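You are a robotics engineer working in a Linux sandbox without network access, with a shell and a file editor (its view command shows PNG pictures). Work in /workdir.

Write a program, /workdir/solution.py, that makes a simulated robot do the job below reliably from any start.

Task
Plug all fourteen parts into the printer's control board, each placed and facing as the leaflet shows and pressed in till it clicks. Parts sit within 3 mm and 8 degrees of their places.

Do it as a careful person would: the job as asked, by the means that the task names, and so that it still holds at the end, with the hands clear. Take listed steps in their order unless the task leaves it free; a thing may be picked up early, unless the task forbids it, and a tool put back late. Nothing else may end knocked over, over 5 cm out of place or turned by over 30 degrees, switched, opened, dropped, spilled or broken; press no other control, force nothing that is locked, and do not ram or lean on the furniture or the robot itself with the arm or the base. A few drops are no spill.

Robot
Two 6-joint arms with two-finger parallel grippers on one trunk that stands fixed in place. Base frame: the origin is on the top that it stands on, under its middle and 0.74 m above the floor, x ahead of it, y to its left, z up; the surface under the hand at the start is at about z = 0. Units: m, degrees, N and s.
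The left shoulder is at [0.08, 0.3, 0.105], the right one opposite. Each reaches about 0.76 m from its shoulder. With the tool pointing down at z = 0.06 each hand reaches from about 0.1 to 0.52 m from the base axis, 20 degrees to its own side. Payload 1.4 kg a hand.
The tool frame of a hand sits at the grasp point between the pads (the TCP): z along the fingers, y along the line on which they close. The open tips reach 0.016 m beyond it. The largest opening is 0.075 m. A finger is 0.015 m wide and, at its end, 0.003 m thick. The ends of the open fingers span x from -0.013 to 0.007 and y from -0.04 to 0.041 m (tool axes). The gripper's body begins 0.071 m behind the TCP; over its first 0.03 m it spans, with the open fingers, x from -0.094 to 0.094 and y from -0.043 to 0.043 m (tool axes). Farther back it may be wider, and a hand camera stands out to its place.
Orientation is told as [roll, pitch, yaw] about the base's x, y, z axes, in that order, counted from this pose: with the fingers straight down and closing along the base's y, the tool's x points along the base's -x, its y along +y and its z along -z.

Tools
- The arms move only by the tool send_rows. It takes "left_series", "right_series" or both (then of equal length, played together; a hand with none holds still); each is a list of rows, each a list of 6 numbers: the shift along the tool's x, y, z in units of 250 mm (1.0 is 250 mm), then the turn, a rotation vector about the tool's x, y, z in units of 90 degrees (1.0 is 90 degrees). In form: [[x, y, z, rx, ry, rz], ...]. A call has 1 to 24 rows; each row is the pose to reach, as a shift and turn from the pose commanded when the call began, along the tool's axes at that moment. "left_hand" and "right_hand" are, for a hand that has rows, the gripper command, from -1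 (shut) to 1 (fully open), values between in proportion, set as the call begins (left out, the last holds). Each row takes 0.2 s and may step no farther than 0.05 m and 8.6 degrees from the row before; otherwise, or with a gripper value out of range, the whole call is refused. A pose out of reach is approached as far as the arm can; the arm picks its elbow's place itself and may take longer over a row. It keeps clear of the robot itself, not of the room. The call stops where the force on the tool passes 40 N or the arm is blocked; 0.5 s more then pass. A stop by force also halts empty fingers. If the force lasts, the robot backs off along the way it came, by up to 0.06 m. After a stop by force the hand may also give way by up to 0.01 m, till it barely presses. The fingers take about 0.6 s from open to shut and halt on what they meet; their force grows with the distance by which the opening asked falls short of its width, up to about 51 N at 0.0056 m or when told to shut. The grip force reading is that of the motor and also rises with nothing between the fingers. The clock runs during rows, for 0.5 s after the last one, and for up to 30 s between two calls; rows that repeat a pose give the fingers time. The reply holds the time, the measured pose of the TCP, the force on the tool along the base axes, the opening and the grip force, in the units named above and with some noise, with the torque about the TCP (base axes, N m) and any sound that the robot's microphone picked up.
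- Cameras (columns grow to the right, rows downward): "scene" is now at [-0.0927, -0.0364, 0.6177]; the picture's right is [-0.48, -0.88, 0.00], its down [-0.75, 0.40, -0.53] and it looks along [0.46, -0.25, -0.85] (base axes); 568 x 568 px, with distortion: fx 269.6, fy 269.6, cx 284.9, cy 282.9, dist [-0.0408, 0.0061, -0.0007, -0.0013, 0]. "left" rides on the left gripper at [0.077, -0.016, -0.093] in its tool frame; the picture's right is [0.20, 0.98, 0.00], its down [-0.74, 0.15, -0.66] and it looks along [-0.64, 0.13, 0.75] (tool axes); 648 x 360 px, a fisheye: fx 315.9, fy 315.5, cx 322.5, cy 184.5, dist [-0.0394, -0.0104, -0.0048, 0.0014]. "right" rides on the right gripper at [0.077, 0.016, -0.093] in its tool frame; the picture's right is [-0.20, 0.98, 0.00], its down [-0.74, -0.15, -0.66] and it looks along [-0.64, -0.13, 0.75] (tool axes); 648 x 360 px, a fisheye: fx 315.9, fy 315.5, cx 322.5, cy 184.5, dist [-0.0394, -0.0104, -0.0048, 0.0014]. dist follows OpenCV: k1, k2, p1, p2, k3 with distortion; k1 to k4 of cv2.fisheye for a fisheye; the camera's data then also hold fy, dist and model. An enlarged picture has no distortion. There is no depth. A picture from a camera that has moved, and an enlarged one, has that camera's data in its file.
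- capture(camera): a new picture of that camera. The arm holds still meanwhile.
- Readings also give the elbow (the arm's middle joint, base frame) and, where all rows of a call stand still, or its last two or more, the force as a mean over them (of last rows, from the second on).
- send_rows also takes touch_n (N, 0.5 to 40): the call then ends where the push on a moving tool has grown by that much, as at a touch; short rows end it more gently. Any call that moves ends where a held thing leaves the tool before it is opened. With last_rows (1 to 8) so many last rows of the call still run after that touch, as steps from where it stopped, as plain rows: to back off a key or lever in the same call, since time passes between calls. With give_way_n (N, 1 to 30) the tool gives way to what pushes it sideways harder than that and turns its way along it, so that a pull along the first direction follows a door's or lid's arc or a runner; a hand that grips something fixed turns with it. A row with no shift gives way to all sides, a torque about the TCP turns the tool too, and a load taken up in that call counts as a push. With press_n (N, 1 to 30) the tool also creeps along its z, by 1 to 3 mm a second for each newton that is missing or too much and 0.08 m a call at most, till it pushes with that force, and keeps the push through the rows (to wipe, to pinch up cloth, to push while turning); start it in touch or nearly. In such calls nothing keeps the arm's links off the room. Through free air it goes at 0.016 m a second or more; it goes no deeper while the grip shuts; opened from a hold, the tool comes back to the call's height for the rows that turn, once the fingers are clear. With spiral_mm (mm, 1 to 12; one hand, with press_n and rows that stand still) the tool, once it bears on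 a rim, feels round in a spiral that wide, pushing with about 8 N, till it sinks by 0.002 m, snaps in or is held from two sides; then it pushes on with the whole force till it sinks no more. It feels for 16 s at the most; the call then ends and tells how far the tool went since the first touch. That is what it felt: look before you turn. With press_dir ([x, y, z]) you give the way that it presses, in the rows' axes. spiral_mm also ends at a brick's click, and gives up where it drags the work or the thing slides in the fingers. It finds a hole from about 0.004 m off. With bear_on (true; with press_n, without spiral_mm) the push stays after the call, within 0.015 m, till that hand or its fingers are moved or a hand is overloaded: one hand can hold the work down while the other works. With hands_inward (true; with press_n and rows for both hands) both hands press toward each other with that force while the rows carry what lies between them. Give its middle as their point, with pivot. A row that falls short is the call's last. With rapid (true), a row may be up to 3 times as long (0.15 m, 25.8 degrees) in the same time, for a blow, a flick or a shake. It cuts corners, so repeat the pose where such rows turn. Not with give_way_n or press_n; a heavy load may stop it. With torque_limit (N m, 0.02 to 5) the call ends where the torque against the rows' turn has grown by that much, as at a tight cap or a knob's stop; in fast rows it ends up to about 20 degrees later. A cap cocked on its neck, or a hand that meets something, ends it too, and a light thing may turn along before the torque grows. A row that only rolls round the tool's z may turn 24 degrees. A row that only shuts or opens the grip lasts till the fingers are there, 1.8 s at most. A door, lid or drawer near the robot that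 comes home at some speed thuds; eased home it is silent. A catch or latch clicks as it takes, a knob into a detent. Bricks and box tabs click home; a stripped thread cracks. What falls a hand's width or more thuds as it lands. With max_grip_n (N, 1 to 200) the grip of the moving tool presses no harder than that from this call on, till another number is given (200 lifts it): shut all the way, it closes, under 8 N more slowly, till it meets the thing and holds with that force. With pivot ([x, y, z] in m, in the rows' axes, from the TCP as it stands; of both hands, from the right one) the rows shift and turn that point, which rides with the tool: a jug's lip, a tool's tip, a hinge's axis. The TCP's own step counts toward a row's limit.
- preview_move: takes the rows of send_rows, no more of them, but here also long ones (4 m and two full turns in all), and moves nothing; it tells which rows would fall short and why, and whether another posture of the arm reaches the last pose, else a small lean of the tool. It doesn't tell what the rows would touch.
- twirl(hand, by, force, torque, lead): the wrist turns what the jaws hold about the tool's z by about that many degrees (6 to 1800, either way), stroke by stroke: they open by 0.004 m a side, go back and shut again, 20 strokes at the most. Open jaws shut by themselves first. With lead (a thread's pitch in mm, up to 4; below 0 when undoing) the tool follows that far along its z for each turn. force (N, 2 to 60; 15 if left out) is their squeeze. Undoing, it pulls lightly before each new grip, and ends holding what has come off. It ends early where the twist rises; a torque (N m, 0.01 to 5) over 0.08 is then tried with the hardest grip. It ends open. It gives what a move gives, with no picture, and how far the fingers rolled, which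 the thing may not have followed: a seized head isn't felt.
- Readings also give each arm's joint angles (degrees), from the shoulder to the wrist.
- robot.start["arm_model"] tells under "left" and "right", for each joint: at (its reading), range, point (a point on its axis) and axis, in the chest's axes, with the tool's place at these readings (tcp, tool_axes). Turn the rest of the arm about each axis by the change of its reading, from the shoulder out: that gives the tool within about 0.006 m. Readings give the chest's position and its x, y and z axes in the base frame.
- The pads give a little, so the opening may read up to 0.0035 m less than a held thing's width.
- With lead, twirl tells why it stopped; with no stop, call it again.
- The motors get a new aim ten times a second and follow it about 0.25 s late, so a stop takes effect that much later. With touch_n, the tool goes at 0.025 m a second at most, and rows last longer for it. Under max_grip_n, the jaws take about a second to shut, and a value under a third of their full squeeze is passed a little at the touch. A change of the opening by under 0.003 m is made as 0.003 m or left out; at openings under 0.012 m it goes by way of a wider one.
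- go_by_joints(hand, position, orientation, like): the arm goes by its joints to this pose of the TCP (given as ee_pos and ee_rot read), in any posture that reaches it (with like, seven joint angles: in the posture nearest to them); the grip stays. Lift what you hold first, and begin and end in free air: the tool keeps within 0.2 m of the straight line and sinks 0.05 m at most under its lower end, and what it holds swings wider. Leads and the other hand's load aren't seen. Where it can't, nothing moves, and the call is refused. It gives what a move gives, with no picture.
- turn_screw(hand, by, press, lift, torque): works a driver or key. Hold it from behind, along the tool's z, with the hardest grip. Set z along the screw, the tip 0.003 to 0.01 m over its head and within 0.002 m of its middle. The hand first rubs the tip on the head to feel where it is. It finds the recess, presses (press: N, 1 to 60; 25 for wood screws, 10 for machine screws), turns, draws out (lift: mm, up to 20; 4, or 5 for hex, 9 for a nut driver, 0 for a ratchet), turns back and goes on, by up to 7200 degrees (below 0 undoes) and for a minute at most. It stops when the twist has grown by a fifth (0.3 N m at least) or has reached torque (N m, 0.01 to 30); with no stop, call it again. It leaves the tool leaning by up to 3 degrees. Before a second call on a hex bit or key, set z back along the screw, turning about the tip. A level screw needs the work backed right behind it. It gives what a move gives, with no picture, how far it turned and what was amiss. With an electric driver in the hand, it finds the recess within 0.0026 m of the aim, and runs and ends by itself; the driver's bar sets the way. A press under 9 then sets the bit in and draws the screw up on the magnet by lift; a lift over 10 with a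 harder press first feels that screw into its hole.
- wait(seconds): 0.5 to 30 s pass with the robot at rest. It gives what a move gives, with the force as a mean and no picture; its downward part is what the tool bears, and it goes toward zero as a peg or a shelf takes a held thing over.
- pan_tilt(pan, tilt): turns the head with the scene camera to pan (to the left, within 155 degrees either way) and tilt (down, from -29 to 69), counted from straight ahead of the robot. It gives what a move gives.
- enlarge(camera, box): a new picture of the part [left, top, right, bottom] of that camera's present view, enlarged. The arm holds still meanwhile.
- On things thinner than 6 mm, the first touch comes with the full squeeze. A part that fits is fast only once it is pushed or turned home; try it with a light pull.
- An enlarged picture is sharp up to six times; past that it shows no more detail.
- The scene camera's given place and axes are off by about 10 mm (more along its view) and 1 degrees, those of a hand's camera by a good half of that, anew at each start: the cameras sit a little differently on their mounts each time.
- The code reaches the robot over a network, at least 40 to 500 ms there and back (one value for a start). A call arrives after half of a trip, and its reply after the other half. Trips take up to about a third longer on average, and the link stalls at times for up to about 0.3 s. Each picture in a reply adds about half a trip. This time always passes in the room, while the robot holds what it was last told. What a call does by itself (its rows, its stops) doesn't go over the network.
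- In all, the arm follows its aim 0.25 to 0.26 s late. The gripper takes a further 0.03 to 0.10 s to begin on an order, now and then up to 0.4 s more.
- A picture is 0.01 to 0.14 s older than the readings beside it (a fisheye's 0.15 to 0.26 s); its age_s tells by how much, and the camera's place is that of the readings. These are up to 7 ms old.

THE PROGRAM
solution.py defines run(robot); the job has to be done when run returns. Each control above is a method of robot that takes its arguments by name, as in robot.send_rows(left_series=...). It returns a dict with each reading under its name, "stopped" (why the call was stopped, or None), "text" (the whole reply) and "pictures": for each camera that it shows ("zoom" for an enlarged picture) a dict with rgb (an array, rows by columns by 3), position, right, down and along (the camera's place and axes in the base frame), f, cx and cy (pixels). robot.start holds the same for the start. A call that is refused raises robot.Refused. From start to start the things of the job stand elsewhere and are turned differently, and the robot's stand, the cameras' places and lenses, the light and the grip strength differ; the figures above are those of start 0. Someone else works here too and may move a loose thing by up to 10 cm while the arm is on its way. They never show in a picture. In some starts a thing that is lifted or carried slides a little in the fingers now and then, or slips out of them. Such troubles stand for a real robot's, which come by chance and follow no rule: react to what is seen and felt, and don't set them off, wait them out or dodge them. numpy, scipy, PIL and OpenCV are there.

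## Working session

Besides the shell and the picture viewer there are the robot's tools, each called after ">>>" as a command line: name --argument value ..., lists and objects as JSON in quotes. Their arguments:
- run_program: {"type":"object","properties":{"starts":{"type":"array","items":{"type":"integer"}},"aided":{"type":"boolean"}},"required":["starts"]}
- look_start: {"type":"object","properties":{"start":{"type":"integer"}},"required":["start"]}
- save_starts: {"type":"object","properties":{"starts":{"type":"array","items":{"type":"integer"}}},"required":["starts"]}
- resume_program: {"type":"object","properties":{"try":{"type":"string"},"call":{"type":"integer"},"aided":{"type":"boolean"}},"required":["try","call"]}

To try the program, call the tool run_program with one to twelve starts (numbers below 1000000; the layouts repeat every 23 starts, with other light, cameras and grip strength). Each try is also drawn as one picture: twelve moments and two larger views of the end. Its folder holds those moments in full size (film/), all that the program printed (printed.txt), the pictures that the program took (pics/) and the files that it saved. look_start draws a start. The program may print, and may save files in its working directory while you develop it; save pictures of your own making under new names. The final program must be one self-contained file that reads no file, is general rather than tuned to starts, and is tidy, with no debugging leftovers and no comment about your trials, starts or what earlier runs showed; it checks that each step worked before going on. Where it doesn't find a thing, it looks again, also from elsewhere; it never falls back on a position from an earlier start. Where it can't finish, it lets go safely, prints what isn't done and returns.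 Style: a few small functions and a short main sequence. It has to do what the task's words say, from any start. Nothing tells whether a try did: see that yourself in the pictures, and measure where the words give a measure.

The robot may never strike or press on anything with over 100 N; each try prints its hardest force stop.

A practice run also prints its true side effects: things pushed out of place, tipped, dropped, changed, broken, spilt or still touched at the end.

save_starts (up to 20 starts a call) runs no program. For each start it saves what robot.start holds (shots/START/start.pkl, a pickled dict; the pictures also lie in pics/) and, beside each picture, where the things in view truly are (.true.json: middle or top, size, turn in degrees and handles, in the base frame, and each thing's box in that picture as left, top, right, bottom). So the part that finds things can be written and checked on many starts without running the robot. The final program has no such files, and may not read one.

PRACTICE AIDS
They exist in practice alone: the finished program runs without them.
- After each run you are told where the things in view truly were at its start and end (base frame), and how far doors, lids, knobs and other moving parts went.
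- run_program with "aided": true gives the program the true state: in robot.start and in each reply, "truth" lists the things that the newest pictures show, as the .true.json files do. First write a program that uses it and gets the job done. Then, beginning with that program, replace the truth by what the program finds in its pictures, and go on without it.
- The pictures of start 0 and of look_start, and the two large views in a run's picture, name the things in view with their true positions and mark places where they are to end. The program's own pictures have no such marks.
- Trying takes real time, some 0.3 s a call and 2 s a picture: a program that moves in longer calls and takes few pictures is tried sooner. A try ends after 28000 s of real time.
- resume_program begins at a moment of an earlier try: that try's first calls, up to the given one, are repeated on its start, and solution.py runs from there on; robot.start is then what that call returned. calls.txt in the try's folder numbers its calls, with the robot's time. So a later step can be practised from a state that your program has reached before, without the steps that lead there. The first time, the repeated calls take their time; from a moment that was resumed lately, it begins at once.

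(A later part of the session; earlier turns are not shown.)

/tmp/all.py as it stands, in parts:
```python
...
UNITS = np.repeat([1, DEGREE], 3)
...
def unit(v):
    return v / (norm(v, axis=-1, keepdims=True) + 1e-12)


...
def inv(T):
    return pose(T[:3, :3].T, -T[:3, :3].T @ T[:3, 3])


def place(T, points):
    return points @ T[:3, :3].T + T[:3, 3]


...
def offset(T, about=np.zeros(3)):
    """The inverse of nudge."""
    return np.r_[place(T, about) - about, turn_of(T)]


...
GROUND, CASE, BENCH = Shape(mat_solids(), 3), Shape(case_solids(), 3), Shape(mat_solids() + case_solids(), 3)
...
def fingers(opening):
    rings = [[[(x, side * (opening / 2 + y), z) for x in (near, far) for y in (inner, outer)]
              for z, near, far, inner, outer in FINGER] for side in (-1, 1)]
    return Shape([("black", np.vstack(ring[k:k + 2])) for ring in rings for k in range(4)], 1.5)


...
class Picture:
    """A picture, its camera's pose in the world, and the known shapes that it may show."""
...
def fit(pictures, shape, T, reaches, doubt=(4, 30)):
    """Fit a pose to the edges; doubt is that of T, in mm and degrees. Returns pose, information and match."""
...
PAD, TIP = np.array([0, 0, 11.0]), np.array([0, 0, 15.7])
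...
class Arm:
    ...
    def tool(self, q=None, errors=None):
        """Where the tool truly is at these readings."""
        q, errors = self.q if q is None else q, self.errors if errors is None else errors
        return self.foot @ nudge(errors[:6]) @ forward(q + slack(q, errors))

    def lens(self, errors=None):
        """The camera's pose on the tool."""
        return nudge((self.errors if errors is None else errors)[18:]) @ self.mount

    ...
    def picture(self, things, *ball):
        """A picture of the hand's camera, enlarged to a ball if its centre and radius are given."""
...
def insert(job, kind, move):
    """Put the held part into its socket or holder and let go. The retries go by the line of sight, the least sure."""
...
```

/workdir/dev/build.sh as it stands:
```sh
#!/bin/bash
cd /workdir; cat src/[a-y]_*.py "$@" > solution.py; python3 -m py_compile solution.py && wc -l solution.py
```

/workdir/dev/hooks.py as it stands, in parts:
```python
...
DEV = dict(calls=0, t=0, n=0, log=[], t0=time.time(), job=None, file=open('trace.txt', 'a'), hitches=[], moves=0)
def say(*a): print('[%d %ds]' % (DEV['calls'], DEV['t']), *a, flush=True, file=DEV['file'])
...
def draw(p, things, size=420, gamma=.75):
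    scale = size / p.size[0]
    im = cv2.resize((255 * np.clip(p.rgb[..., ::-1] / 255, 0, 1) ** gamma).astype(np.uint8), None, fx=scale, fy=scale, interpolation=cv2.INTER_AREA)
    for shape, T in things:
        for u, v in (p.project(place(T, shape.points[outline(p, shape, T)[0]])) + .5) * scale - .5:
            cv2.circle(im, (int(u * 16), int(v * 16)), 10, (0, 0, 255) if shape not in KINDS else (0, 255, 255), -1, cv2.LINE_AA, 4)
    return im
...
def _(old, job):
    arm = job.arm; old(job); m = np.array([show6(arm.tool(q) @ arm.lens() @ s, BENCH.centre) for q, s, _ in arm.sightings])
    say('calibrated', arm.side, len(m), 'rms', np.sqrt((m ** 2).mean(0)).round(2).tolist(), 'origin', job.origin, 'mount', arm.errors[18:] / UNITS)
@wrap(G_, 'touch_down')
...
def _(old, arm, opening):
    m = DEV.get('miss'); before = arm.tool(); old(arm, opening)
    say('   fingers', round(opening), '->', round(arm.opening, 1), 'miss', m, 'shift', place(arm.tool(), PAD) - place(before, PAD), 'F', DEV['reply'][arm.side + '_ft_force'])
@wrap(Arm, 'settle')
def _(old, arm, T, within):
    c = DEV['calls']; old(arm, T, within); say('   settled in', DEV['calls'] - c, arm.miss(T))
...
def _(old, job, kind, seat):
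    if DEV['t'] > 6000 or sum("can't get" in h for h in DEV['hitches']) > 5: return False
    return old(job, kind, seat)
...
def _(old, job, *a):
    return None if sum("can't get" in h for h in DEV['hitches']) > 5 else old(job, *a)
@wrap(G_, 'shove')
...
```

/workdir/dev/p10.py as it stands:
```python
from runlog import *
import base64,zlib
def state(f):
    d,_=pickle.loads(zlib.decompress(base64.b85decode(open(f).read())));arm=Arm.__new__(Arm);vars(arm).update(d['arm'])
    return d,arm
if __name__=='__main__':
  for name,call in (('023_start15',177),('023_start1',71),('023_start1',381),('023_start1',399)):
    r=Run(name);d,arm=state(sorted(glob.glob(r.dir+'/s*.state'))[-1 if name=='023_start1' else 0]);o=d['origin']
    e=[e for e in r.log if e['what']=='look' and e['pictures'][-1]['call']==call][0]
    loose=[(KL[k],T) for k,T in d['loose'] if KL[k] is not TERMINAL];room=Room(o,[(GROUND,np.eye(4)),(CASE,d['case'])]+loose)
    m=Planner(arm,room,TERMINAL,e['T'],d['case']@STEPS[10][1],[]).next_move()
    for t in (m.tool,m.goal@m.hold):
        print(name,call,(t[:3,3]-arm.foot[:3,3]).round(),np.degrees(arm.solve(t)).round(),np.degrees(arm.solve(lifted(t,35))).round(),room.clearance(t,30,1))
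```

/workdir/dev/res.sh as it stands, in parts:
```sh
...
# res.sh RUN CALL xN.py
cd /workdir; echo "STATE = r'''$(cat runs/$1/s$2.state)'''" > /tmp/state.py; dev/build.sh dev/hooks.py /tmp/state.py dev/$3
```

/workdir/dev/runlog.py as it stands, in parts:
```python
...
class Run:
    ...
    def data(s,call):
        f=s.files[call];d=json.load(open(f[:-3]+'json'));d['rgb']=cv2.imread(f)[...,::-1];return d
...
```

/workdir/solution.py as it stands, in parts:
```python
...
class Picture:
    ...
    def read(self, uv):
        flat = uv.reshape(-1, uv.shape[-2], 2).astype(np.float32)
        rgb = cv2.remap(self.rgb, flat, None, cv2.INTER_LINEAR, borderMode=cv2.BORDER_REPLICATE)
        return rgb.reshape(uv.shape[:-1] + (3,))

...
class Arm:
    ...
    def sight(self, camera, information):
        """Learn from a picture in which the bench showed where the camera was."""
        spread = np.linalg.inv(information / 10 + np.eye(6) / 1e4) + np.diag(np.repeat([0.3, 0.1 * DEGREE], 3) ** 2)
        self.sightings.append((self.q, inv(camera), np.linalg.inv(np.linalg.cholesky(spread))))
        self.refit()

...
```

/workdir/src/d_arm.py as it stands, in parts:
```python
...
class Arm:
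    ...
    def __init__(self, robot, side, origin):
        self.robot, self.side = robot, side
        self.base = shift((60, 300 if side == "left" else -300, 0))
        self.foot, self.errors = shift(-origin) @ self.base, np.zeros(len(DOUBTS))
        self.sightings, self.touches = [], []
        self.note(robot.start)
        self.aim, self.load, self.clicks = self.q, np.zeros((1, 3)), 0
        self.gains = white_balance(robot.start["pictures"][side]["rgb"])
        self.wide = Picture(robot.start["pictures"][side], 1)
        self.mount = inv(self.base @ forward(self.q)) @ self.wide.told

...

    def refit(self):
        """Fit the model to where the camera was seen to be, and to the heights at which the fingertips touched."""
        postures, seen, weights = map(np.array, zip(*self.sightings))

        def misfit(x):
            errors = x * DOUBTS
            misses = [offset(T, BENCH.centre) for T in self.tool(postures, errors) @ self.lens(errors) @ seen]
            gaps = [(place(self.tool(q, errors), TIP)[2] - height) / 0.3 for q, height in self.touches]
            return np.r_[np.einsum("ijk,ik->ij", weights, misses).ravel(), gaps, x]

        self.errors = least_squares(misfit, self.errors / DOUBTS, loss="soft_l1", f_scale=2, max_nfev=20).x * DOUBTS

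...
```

```bash
cd /workdir; sed -n '1,110p' src/a_geometry.py | grep -v '^$'
```

```text
"""Plug the fourteen parts into the printer's control board.
Lengths are in mm. The world frame lies on the table under the middle of the board's case,
with x away from the robot. A part's frame lies under its middle, with its front toward -y.
"""
import re
from collections import Counter, namedtuple
from contextlib import suppress
from functools import cache
from itertools import product
import cv2
import numpy as np
from scipy.optimize import least_squares
from scipy.spatial import ConvexHull
# ---------------------------------------------------------------- geometry
SIGNS = np.array(list(product((-1, 1), repeat=3)))
CORNERS = list(product((-1, 1), repeat=2))
UP = np.array([0, 0, 1.0])
DOWN = np.diag([-1.0, 1.0, -1.0])
DEGREE = np.radians(1)
UNITS = np.repeat([1, DEGREE], 3)
norm = np.linalg.norm
def unit(v):
    return v / (norm(v, axis=-1, keepdims=True) + 1e-12)
def pose(R=np.eye(3), p=(0, 0, 0)):
    T = np.eye(4)
    T[:3, :3], T[:3, 3] = R, p
    return T
def shift(p):
    return pose(p=p)
def inv(T):
    return pose(T[:3, :3].T, -T[:3, :3].T @ T[:3, 3])
def place(T, points):
    return points @ T[:3, :3].T + T[:3, 3]
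def turn(vector):
    return cv2.Rodrigues(np.array(vector, float))[0]
def spin(axis, degrees):
    return turn(np.eye(3)[axis] * np.radians(degrees))
def turn_of(T):
    return cv2.Rodrigues(np.array(T[:3, :3]))[0].ravel()
def angle(A, B):
    return np.degrees(np.arccos(np.clip(((A[..., :3, :3] * B[:3, :3]).sum((-2, -1)) - 1) / 2, -1, 1)))
def nudge(x, about=np.zeros(3)):
    """The pose that turns by x[3:] about a point and shifts by x[:3]."""
    R = turn(x[3:])
    return pose(R, about - R @ about + x[:3])
def offset(T, about=np.zeros(3)):
    """The inverse of nudge."""
    return np.r_[place(T, about) - about, turn_of(T)]
def level(T):
    """The pose with only its shift on the table and its turn about the vertical."""
    return pose(turn(turn_of(T) * UP), T[:3, 3] * (1 - UP))
def facing(z):
    x = unit(np.cross([0, 1, 0] if abs(unit(z)[1]) < 0.95 else [1, 0, 0], z))
    return np.stack([x, np.cross(unit(z), x), unit(z)], 1)
def grid(*axes):
    return np.stack(np.meshgrid(*axes, indexing="ij"), -1).reshape(-1, len(axes)).astype(float)
# ---------------------------------------------------------------- colours
# The streak that each colour makes in (log red/green, log blue/green), and its width.
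HUES = dict(
    mat=((-0.26, 0.21), (-0.33, 0.28), 0.035), grey=((0, 0.01), (-0.01, -0.05), 0.05),
    pcb=((-0.22, -0.11), (-0.55, -0.3), 0.045), green=((-0.45, -0.35), (-0.95, -0.72), 0.05),
    blue=((-0.3, 0.48), (-0.7, 0.95), 0.12), purple=((0.2, 0.5), (0.6, 1.1), 0.13),
    yellow=((0.08, -0.38), (0.3, -1.9), 0.08), orange=((0.45, -0.15), (0.8, -1.15), 0.1),
    red=((0.75, 0.02), (1.5, 0.2), 0.11), pink=((0.6, 0.24), (1.05, 0.42), 0.07),
    teal=((-0.5, 0.05), (-1.6, 0.03), 0.07))
COLOURS = list(HUES) + ["black", "white", "steel", "gold", "air"]
CODE = {name: k for k, name in enumerate(COLOURS)}
def chroma(rgb):
    logs = np.log(rgb + 6)
    return np.stack([logs[..., 0] - logs[..., 1], logs[..., 2] - logs[..., 1]], -1)
```

```bash
cd /workdir/dev; cat > /tmp/f1.py <<'E'
import sys,re;sys.path.insert(0,'/workdir/dev')
from p10 import *
ims=[]
for dname in sorted(glob.glob('/workdir/runs/037_*'))+sorted(glob.glob('/workdir/runs/032_start1[378]')):
    name=os.path.basename(dname);r=Run(name)
    d,arm=state(sorted(glob.glob(r.dir+'/s*.state'),key=lambda f:int(f.split('/s')[-1][:-6]))[0])
    ys=np.array([offset(inv(e['tool'])@e['T']@e['hold'],PAD)[:3] for e in r.log if e['what']=='hand'])
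    res=[];F=fingers(75)
    for call in sorted(r.files)[1:12]:
        p=Picture(r.data(call),arm.gains)
        if not p.fisheye: continue
        p.camera=arm.lens();p.things=[]
        T,A,m=fit([p],F,np.eye(4),(4,3,2,1,1),(3,0.5));res.append([*offset(T,TIP)/UNITS,m])
    if name in('037_start52','037_start32'): ims.append(draw(p,[(F,T)],1.5))
    res=np.array(res);print(name,'hand',np.median(ys,0).round(1),'fingers',np.median(res,0).round(1),'sd',res.std(0)[:3].round(1),flush=True)
cv2.imwrite('/tmp/a.png',np.vstack(ims))
E
python3 /tmp/f1.py
```

```text
037_start25 hand [0.5 1.  0.6] fingers [ 1.2  0.9 -0.7 -0.2  0.4  0.   0.5] sd [0.1 0.1 0.2]
037_start27 hand [-1.   0.  -0.9] fingers [-0.3 -0.2 -1.5 -0.1  0.6  0.   0.5] sd [0.1 0.1 0.2]
037_start28 hand [-0.3  1.2  0.2] fingers [ 1.   1.2 -0.5  0.   0.4 -0.1  0.5] sd [0.2 0.1 0.3]
037_start30 hand [0.2 0.6 0.1] fingers [ 1.2  0.6 -1.7 -0.1  0.4 -0.   0.4] sd [0.3 0.2 0.6]
037_start32 hand [-0.1  0.1 -0.2] fingers [ 0.8  0.1 -1.2  0.   0.4 -0.1  0.4] sd [0.2 0.1 0.5]
037_start33 hand [-0.4 -0.6 -0.9] fingers [-0.4 -1.  -1.2 -0.1  0.4 -0.1  0.5] sd [0.1 0.1 0.3]
037_start34 hand [-0.9  0.2 -0.4] fingers [-0.7  0.1 -1.1 -0.1  0.4 -0.2  0.5] sd [0.1 0.1 0.3]
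037_start41 hand [ 0.2 -0.2 -0.2] fingers [ 0.3 -0.5 -1.  -0.3  0.5  0.2  0.6] sd [0.1 0.1 0.1]
037_start42 hand [ 0.5 -0.3 -0.3] fingers [ 0.8 -0.4 -1.1 -0.   0.3 -0.1  0.5] sd [0.2 0.1 0.4]
037_start46 hand [0.8 0.1 0.6] fingers [ 1.4  0.  -1.1  0.1  0.3 -0.2  0.5] sd [0.1 0.1 0.3]
037_start52 hand [0.3 1.  0.3] fingers [ 1.6  1.6  0.4 -0.4  0.5  0.4  0.5] sd [0.1 0.1 0.3]
037_start61 hand [-1.2  0.  -1.3] fingers [-0.8 -0.3 -1.8 -0.2  0.5  0.1  0.5] sd [0.1 0.1 0.5]
032_start13 hand [-0.8  0.4 -0.9] fingers [-0.6  0.  -0.2  0.   0.6  0.   0.4] sd [0.2 0.1 0.4]
032_start17 hand [-0.  -0.4 -0.6] fingers [ 0.5 -0.9 -1.   0.   0.5  0.2  0.4] sd [0.1 0.1 0.3]
032_start18 hand [-0.4 -0.2 -0.7] fingers [ 0.1 -0.4 -1.8  0.   0.5 -0.1  0.5] sd [0.1 0.1 0.3]Traceback (most recent call last):
  File "/tmp/f1.py", line 16, in <module>
    cv2.imwrite('/tmp/a.png',np.vstack(ims))
                             ~~~~~~~~~^^^^^
    return _nx.concatenate(arrs, 0, dtype=dtype, casting=casting)
           ~~~~~~~~~~~~~~~^^^^^^^^^^^^^^^^^^^^^^^^^^^^^^^^^^^^^^^
ValueError: all the input array dimensions except for the concatenation axis must match exactly, but along dimension 1, the array at index 0 has size 852 and the array at index 1 has size 972
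```

View /tmp/a.png

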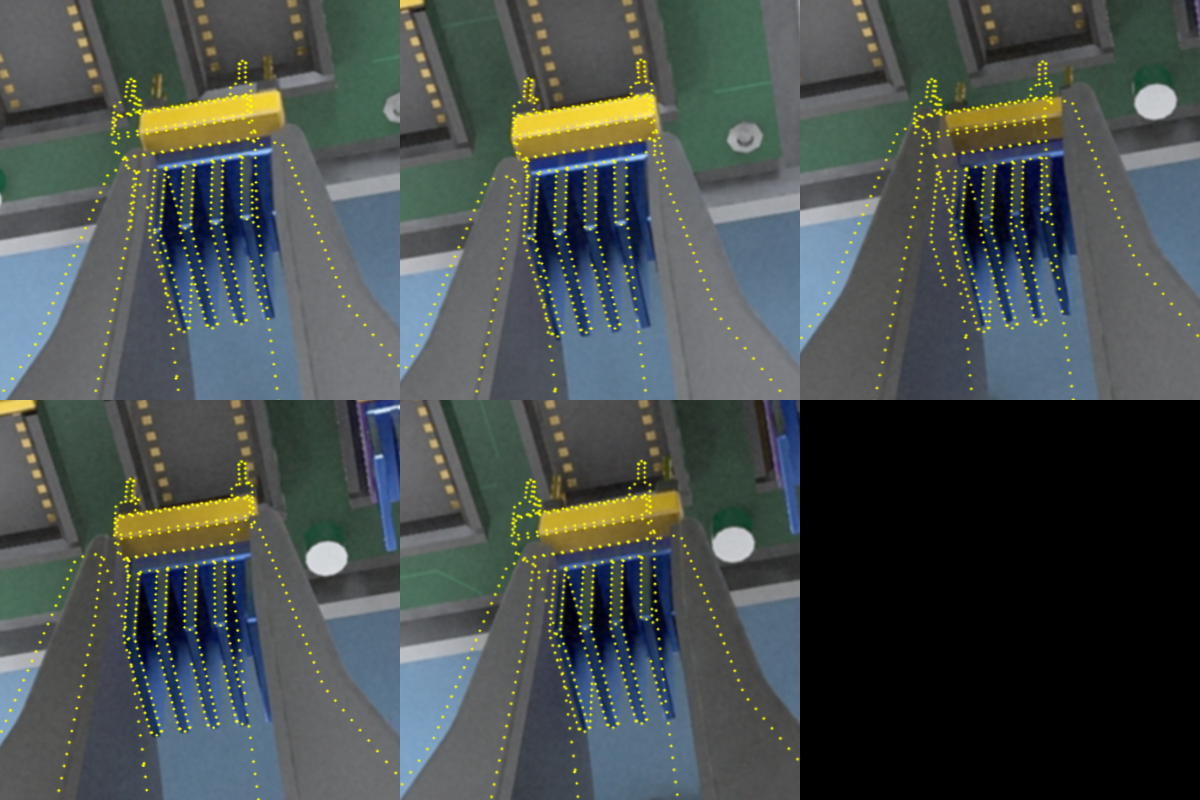

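```bash
cd /workdir; python3 - <<'E'
import sys;sys.path.insert(0,'/workdir/dev');from sub import *
sub(D,"        self.sightings, self.touches = [], []\n","        self.sightings, self.touches, self.tips = [], [], []\n")
sub(D,'''    def refit(self):
        """Fit the model to where the camera was seen to be, and to the heights at which the fingertips touched."""
''','''    def see_tips(self, picture):
        """Learn in which direction from the camera the fingertips lie."""
        T, _, match = fit([picture], *picture.things[0], (4, 3, 2, 1, 1), (3, 0.5))
        if match > 0.3:
            self.tips.append(unit(place(inv(picture.camera) @ T, TIP)))

    def refit(self):
        """Fit the model to where the camera and the fingertips were seen to be, and to where the tips touched."""
''')
sub(D,'''            return np.r_[np.einsum("ijk,ik->ij", weights, misses).ravel(), gaps, x]
''','''            askew = [500 * (unit(place(inv(self.lens(errors)), TIP)) - tips) for tips in self.tips]
            return np.r_[np.einsum("ijk,ik->ij", weights, misses).ravel(), gaps, np.ravel(askew), x]
''')
E
cd dev; cat > /tmp/f2.py <<'E'
import sys,re;sys.path.insert(0,'/workdir/dev')
from p10 import *
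def rms(arm): 
    m=np.array([offset(arm.tool(q)@arm.lens()@s,BENCH.centre)/UNITS for q,s,_ in arm.sightings]);return np.sqrt((m**2).mean(0))[:3]
for dname in sorted(glob.glob('/workdir/runs/037_*'))+sorted(glob.glob('/workdir/runs/032_start1[378]')):
    name=os.path.basename(dname);r=Run(name)
    d,arm=state(sorted(glob.glob(r.dir+'/s*.state'),key=lambda f:int(f.split('/s')[-1][:-6]))[0]);arm.tips=[]
    H=[e for e in r.log if e['what']=='hand']
    def ys(): return np.median([offset(arm.lens()@inv(e['pictures'][0]['camera'])@e['T']@e['hold'],PAD)[:3] for e in H],0)
    y0,r0,e0=ys(),rms(arm),arm.errors.copy()
    for call in sorted(r.files)[9:12]:
        p=Picture(r.data(call),arm.gains)
        if not p.fisheye: continue
        p.camera=arm.lens();p.things=[(fingers(75),np.eye(4))];arm.see_tips(p)
    arm.refit()
    Q=np.array([s[0] for s in arm.sightings]);mv=place(arm.tool(Q[0]),TIP)-place(arm.tool(Q[0],e0),TIP)
    print(name,len(arm.tips),'hand',y0.round(1),'->',ys().round(1),'rms',r0,'->',rms(arm),'tip moved',mv.round(1),flush=True)
E
python3 /tmp/f2.py
```

```text
037_start25 3 hand [0.5 1.  0.6] -> [0.3 0.4 0. ] rms [0.27 0.41 0.45] -> [0.29 0.38 0.49] tip moved [ 0.1  0.5 -0.4]
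037_start27 3 hand [-1.   0.  -0.9] -> [-0.5  0.2  0.4] rms [0.36 0.18 0.25] -> [0.39 0.22 0.33] tip moved [ 0.1 -0.1  1. ]
037_start28 3 hand [-0.3  1.2  0.2] -> [-0.3  0.2 -0.4] rms [0.4  0.6  0.58] -> [0.4  0.62 0.58] tip moved [ 0.6  0.7 -0.4]
037_start30 2 hand [0.2 0.6 0.1] -> [ 0.1  0.3 -0.2] rms [0.28 0.52 0.37] -> [0.29 0.52 0.37] tip moved [ 0.2  0.2 -0.2]
037_start32 2 hand [-0.1  0.1 -0.2] -> [-0.1  0.2 -0.1] rms [0.33 0.22 0.21] -> [0.33 0.22 0.22] tip moved [ 0.  -0.1  0.1]
037_start33 3 hand [-0.4 -0.6 -0.9] -> [-0.1  0.3  0.2] rms [0.35 0.28 0.26] -> [0.34 0.31 0.22] tip moved [ 0.3 -0.7  0.8]
037_start34 3 hand [-0.9  0.2 -0.4] -> [-0.5 -0.   0.8] rms [0.36 0.38 0.25] -> [0.37 0.45 0.31] tip moved [0.2 0.2 0.9]
037_start41 3 hand [ 0.2 -0.2 -0.2] -> [0.3 0.3 0.1] rms [0.32 0.56 0.57] -> [0.31 0.58 0.55] tip moved [-0.2 -0.5  0.3]
037_start42 3 hand [ 0.5 -0.3 -0.3] -> [ 0.4  0.1 -0.3] rms [1.33 1.05 0.88] -> [1.34 1.05 0.87] tip moved [-0.2 -0.3 -0. ]
037_start46 2 hand [0.8 0.1 0.6] -> [ 0.7  0.2 -0.4] rms [0.21 0.38 0.25] -> [0.21 0.39 0.27] tip moved [ 0.   0.  -0.8]
037_start52 3 hand [0.3 1.  0.3] -> [-0.  -0.2 -1.6] rms [0.58 0.56 0.44] -> [0.6  0.57 0.51] tip moved [ 0.9  1.  -1.6]
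037_start61 3 hand [-1.2  0.  -1.3] -> [-0.8  0.2  1. ] rms [0.24 0.29 0.38] -> [0.3  0.41 0.22] tip moved [-1.5 -0.2  1.7]
032_start13 3 hand [-0.8  0.4 -0.9] -> [-0.7  0.2 -0.1] rms [0.38 0.62 0.36] -> [0.37 0.66 0.34] tip moved [0.  0.2 0.6]
032_start17 3 hand [-0.  -0.4 -0.6] -> [-0.   0.5 -0.5] rms [0.3  0.41 0.33] -> [0.3  0.42 0.33] tip moved [-0.1 -0.8  0. ]
032_start18 2 hand [-0.4 -0.2 -0.7] -> [-0.3  0.2  0.3] rms [0.28 0.51 0.56] -> [0.26 0.57 0.47] tip moved [-0.3 -0.3  1. ]
```

```bash
cd /workdir/dev; cat > /tmp/f3.py <<'E'
import sys,re;sys.path.insert(0,'/workdir/dev')
from p10 import *
out=[]
for dname in sorted(glob.glob('/workdir/runs/037_*'))+sorted(glob.glob('/workdir/runs/032_start1[3578]'))+sorted(glob.glob('/workdir/runs/032_start[136]')):
    name=os.path.basename(dname);r=Run(name)
    d,arm=state(sorted(glob.glob(r.dir+'/s*.state'),key=lambda f:int(f.split('/s')[-1][:-6]))[0]);arm.tips=[]
    touches=arm.touches
    def res(): q,h=touches[0];return place(arm.tool(q),TIP)[2]-h
    a=res();arm.touches=[];arm.refit();b=res();m0=arm.errors[18:21].copy()
    for call in sorted(r.files)[9:12]:
        p=Picture(r.data(call),arm.gains)
        if not p.fisheye: continue
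        p.camera=arm.lens();p.things=[(fingers(75),np.eye(4))];arm.see_tips(p)
    arm.refit();c=res();m1=arm.errors[18:21].copy();arm.touches=touches;arm.refit();e=res();out.append((b,c))
    print(name,'touch residual: with touch %.1f | none %.1f tips %.1f both %.1f'%(a,b,c,e),(m1-m0).round(1),flush=True)
print(np.mean(out,0),np.std(out,0))
E
python3 /tmp/f3.py
```

```text
037_start25 touch residual: with touch -0.0 | none -0.2 tips -0.9 both -0.2 [-0.  -0.6 -0.7]
037_start27 touch residual: with touch -0.0 | none -0.5 tips 1.2 both 0.2 [0.2 0.1 2. ]
037_start28 touch residual: with touch -0.0 | none -0.2 tips -0.7 both -0.1 [ 0.  -0.9 -0.6]
037_start30 touch residual: with touch 0.1 | none 1.1 tips 0.5 both 0.0 [-0.  -0.3 -0.8]
037_start32 touch residual: with touch -0.0 | none -0.4 tips -0.3 both -0.0 [0.  0.1 0.2]
037_start33 touch residual: with touch -0.0 | none -0.2 tips 1.2 both 0.2 [0.1 0.9 1.5]
037_start34 touch residual: with touch -0.1 | none -1.7 tips 0.6 both 0.1 [ 0.2 -0.2  2.7]
037_start41 touch residual: with touch 0.0 | none 0.1 tips 0.4 both 0.1 [0.1 0.4 0.4]
037_start42 touch residual: with touch 0.0 | none 0.0 tips 0.0 both 0.0 [-0.   0.5 -0.1]
037_start46 touch residual: with touch 0.1 | none 1.1 tips 0.2 both 0.0 [-0.1  0.1 -1.3]
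037_start52 touch residual: with touch 0.0 | none 0.8 tips -1.3 both -0.2 [-0.  -1.1 -2.8]
037_start61 touch residual: with touch -0.1 | none -2.1 tips 0.2 both 0.0 [0.3 0.2 3.1]
032_start13 touch residual: with touch -0.0 | none -0.5 tips 0.2 both 0.0 [ 0.1 -0.2  1.1]
032_start15 touch residual: with touch 0.0 | none 0.1 tips -0.1 both -0.0 [ 0.  -0.2 -0.2]
032_start17 touch residual: with touch -0.0 | none -0.5 tips -0.0 both -0.0 [-0.1  1.1  0.5]
032_start18 touch residual: with touch 0.0 | none 0.5 tips 1.2 both 0.1 [0.  0.4 1. ]
032_start1 touch residual: with touch -0.0 | none -0.1 tips 0.4 both 0.0 [0.1 0.8 0.5]
032_start3 touch residual: with touch 0.0 | none 0.3 tips 0.5 both 0.1 [-0.   0.4  0.3]
032_start6 touch residual: with touch -0.1 | none -0.7 tips 0.1 both 0.0 [0.1 0.6 1.1]
[-0.17  0.18] [0.78 0.66]
```

```bash
cd /workdir; python3 - <<'E'
import sys;sys.path.insert(0,'/workdir/dev');from sub import *
sub(F,"""            if match > 0.3:
                arm.sight(""","""            if len(arm.sightings) > 5:
                arm.see_tips(picture)
            if match > 0.3:
                arm.sight(""")
sub(D,"askew = [500 *","askew = [400 *")
sub('dev/hooks.py',"say('calibrated', arm.side, len(m),","say('calibrated', arm.side, len(m), len(arm.tips),")
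sub('dev/hooks.py',"""    m = DEV.get('miss'); before = arm.tool(); old(arm, opening)
""","""    m = DEV.get('miss'); before = arm.tool()
    try: old(arm, opening)
    except Hitch: say('   fingers stopped', round(arm.opening, 1), 'miss', m); raise
""")
sub('dev/hooks.py',"""sum("can't get" in h for h in DEV['hitches']) > 5: return False""","""sum("can't get" in h for h in DEV['hitches']) > 8: return False""")
sub('dev/hooks.py',"""sum("can't get" in h for h in DEV['hitches']) > 5 else""","""sum("can't get" in h for h in DEV['hitches']) > 8 else""")
E
cp -r src old/src_v038; dev/build.sh dev/hooks.py; python3 -c "import ast;ast.parse(open('solution.py').read())"; awk 'length>120' src/*.py | wc -l; python3 -m pyflakes solution.py 2>/dev/null | head
```

```text
1870 solution.py
0
```

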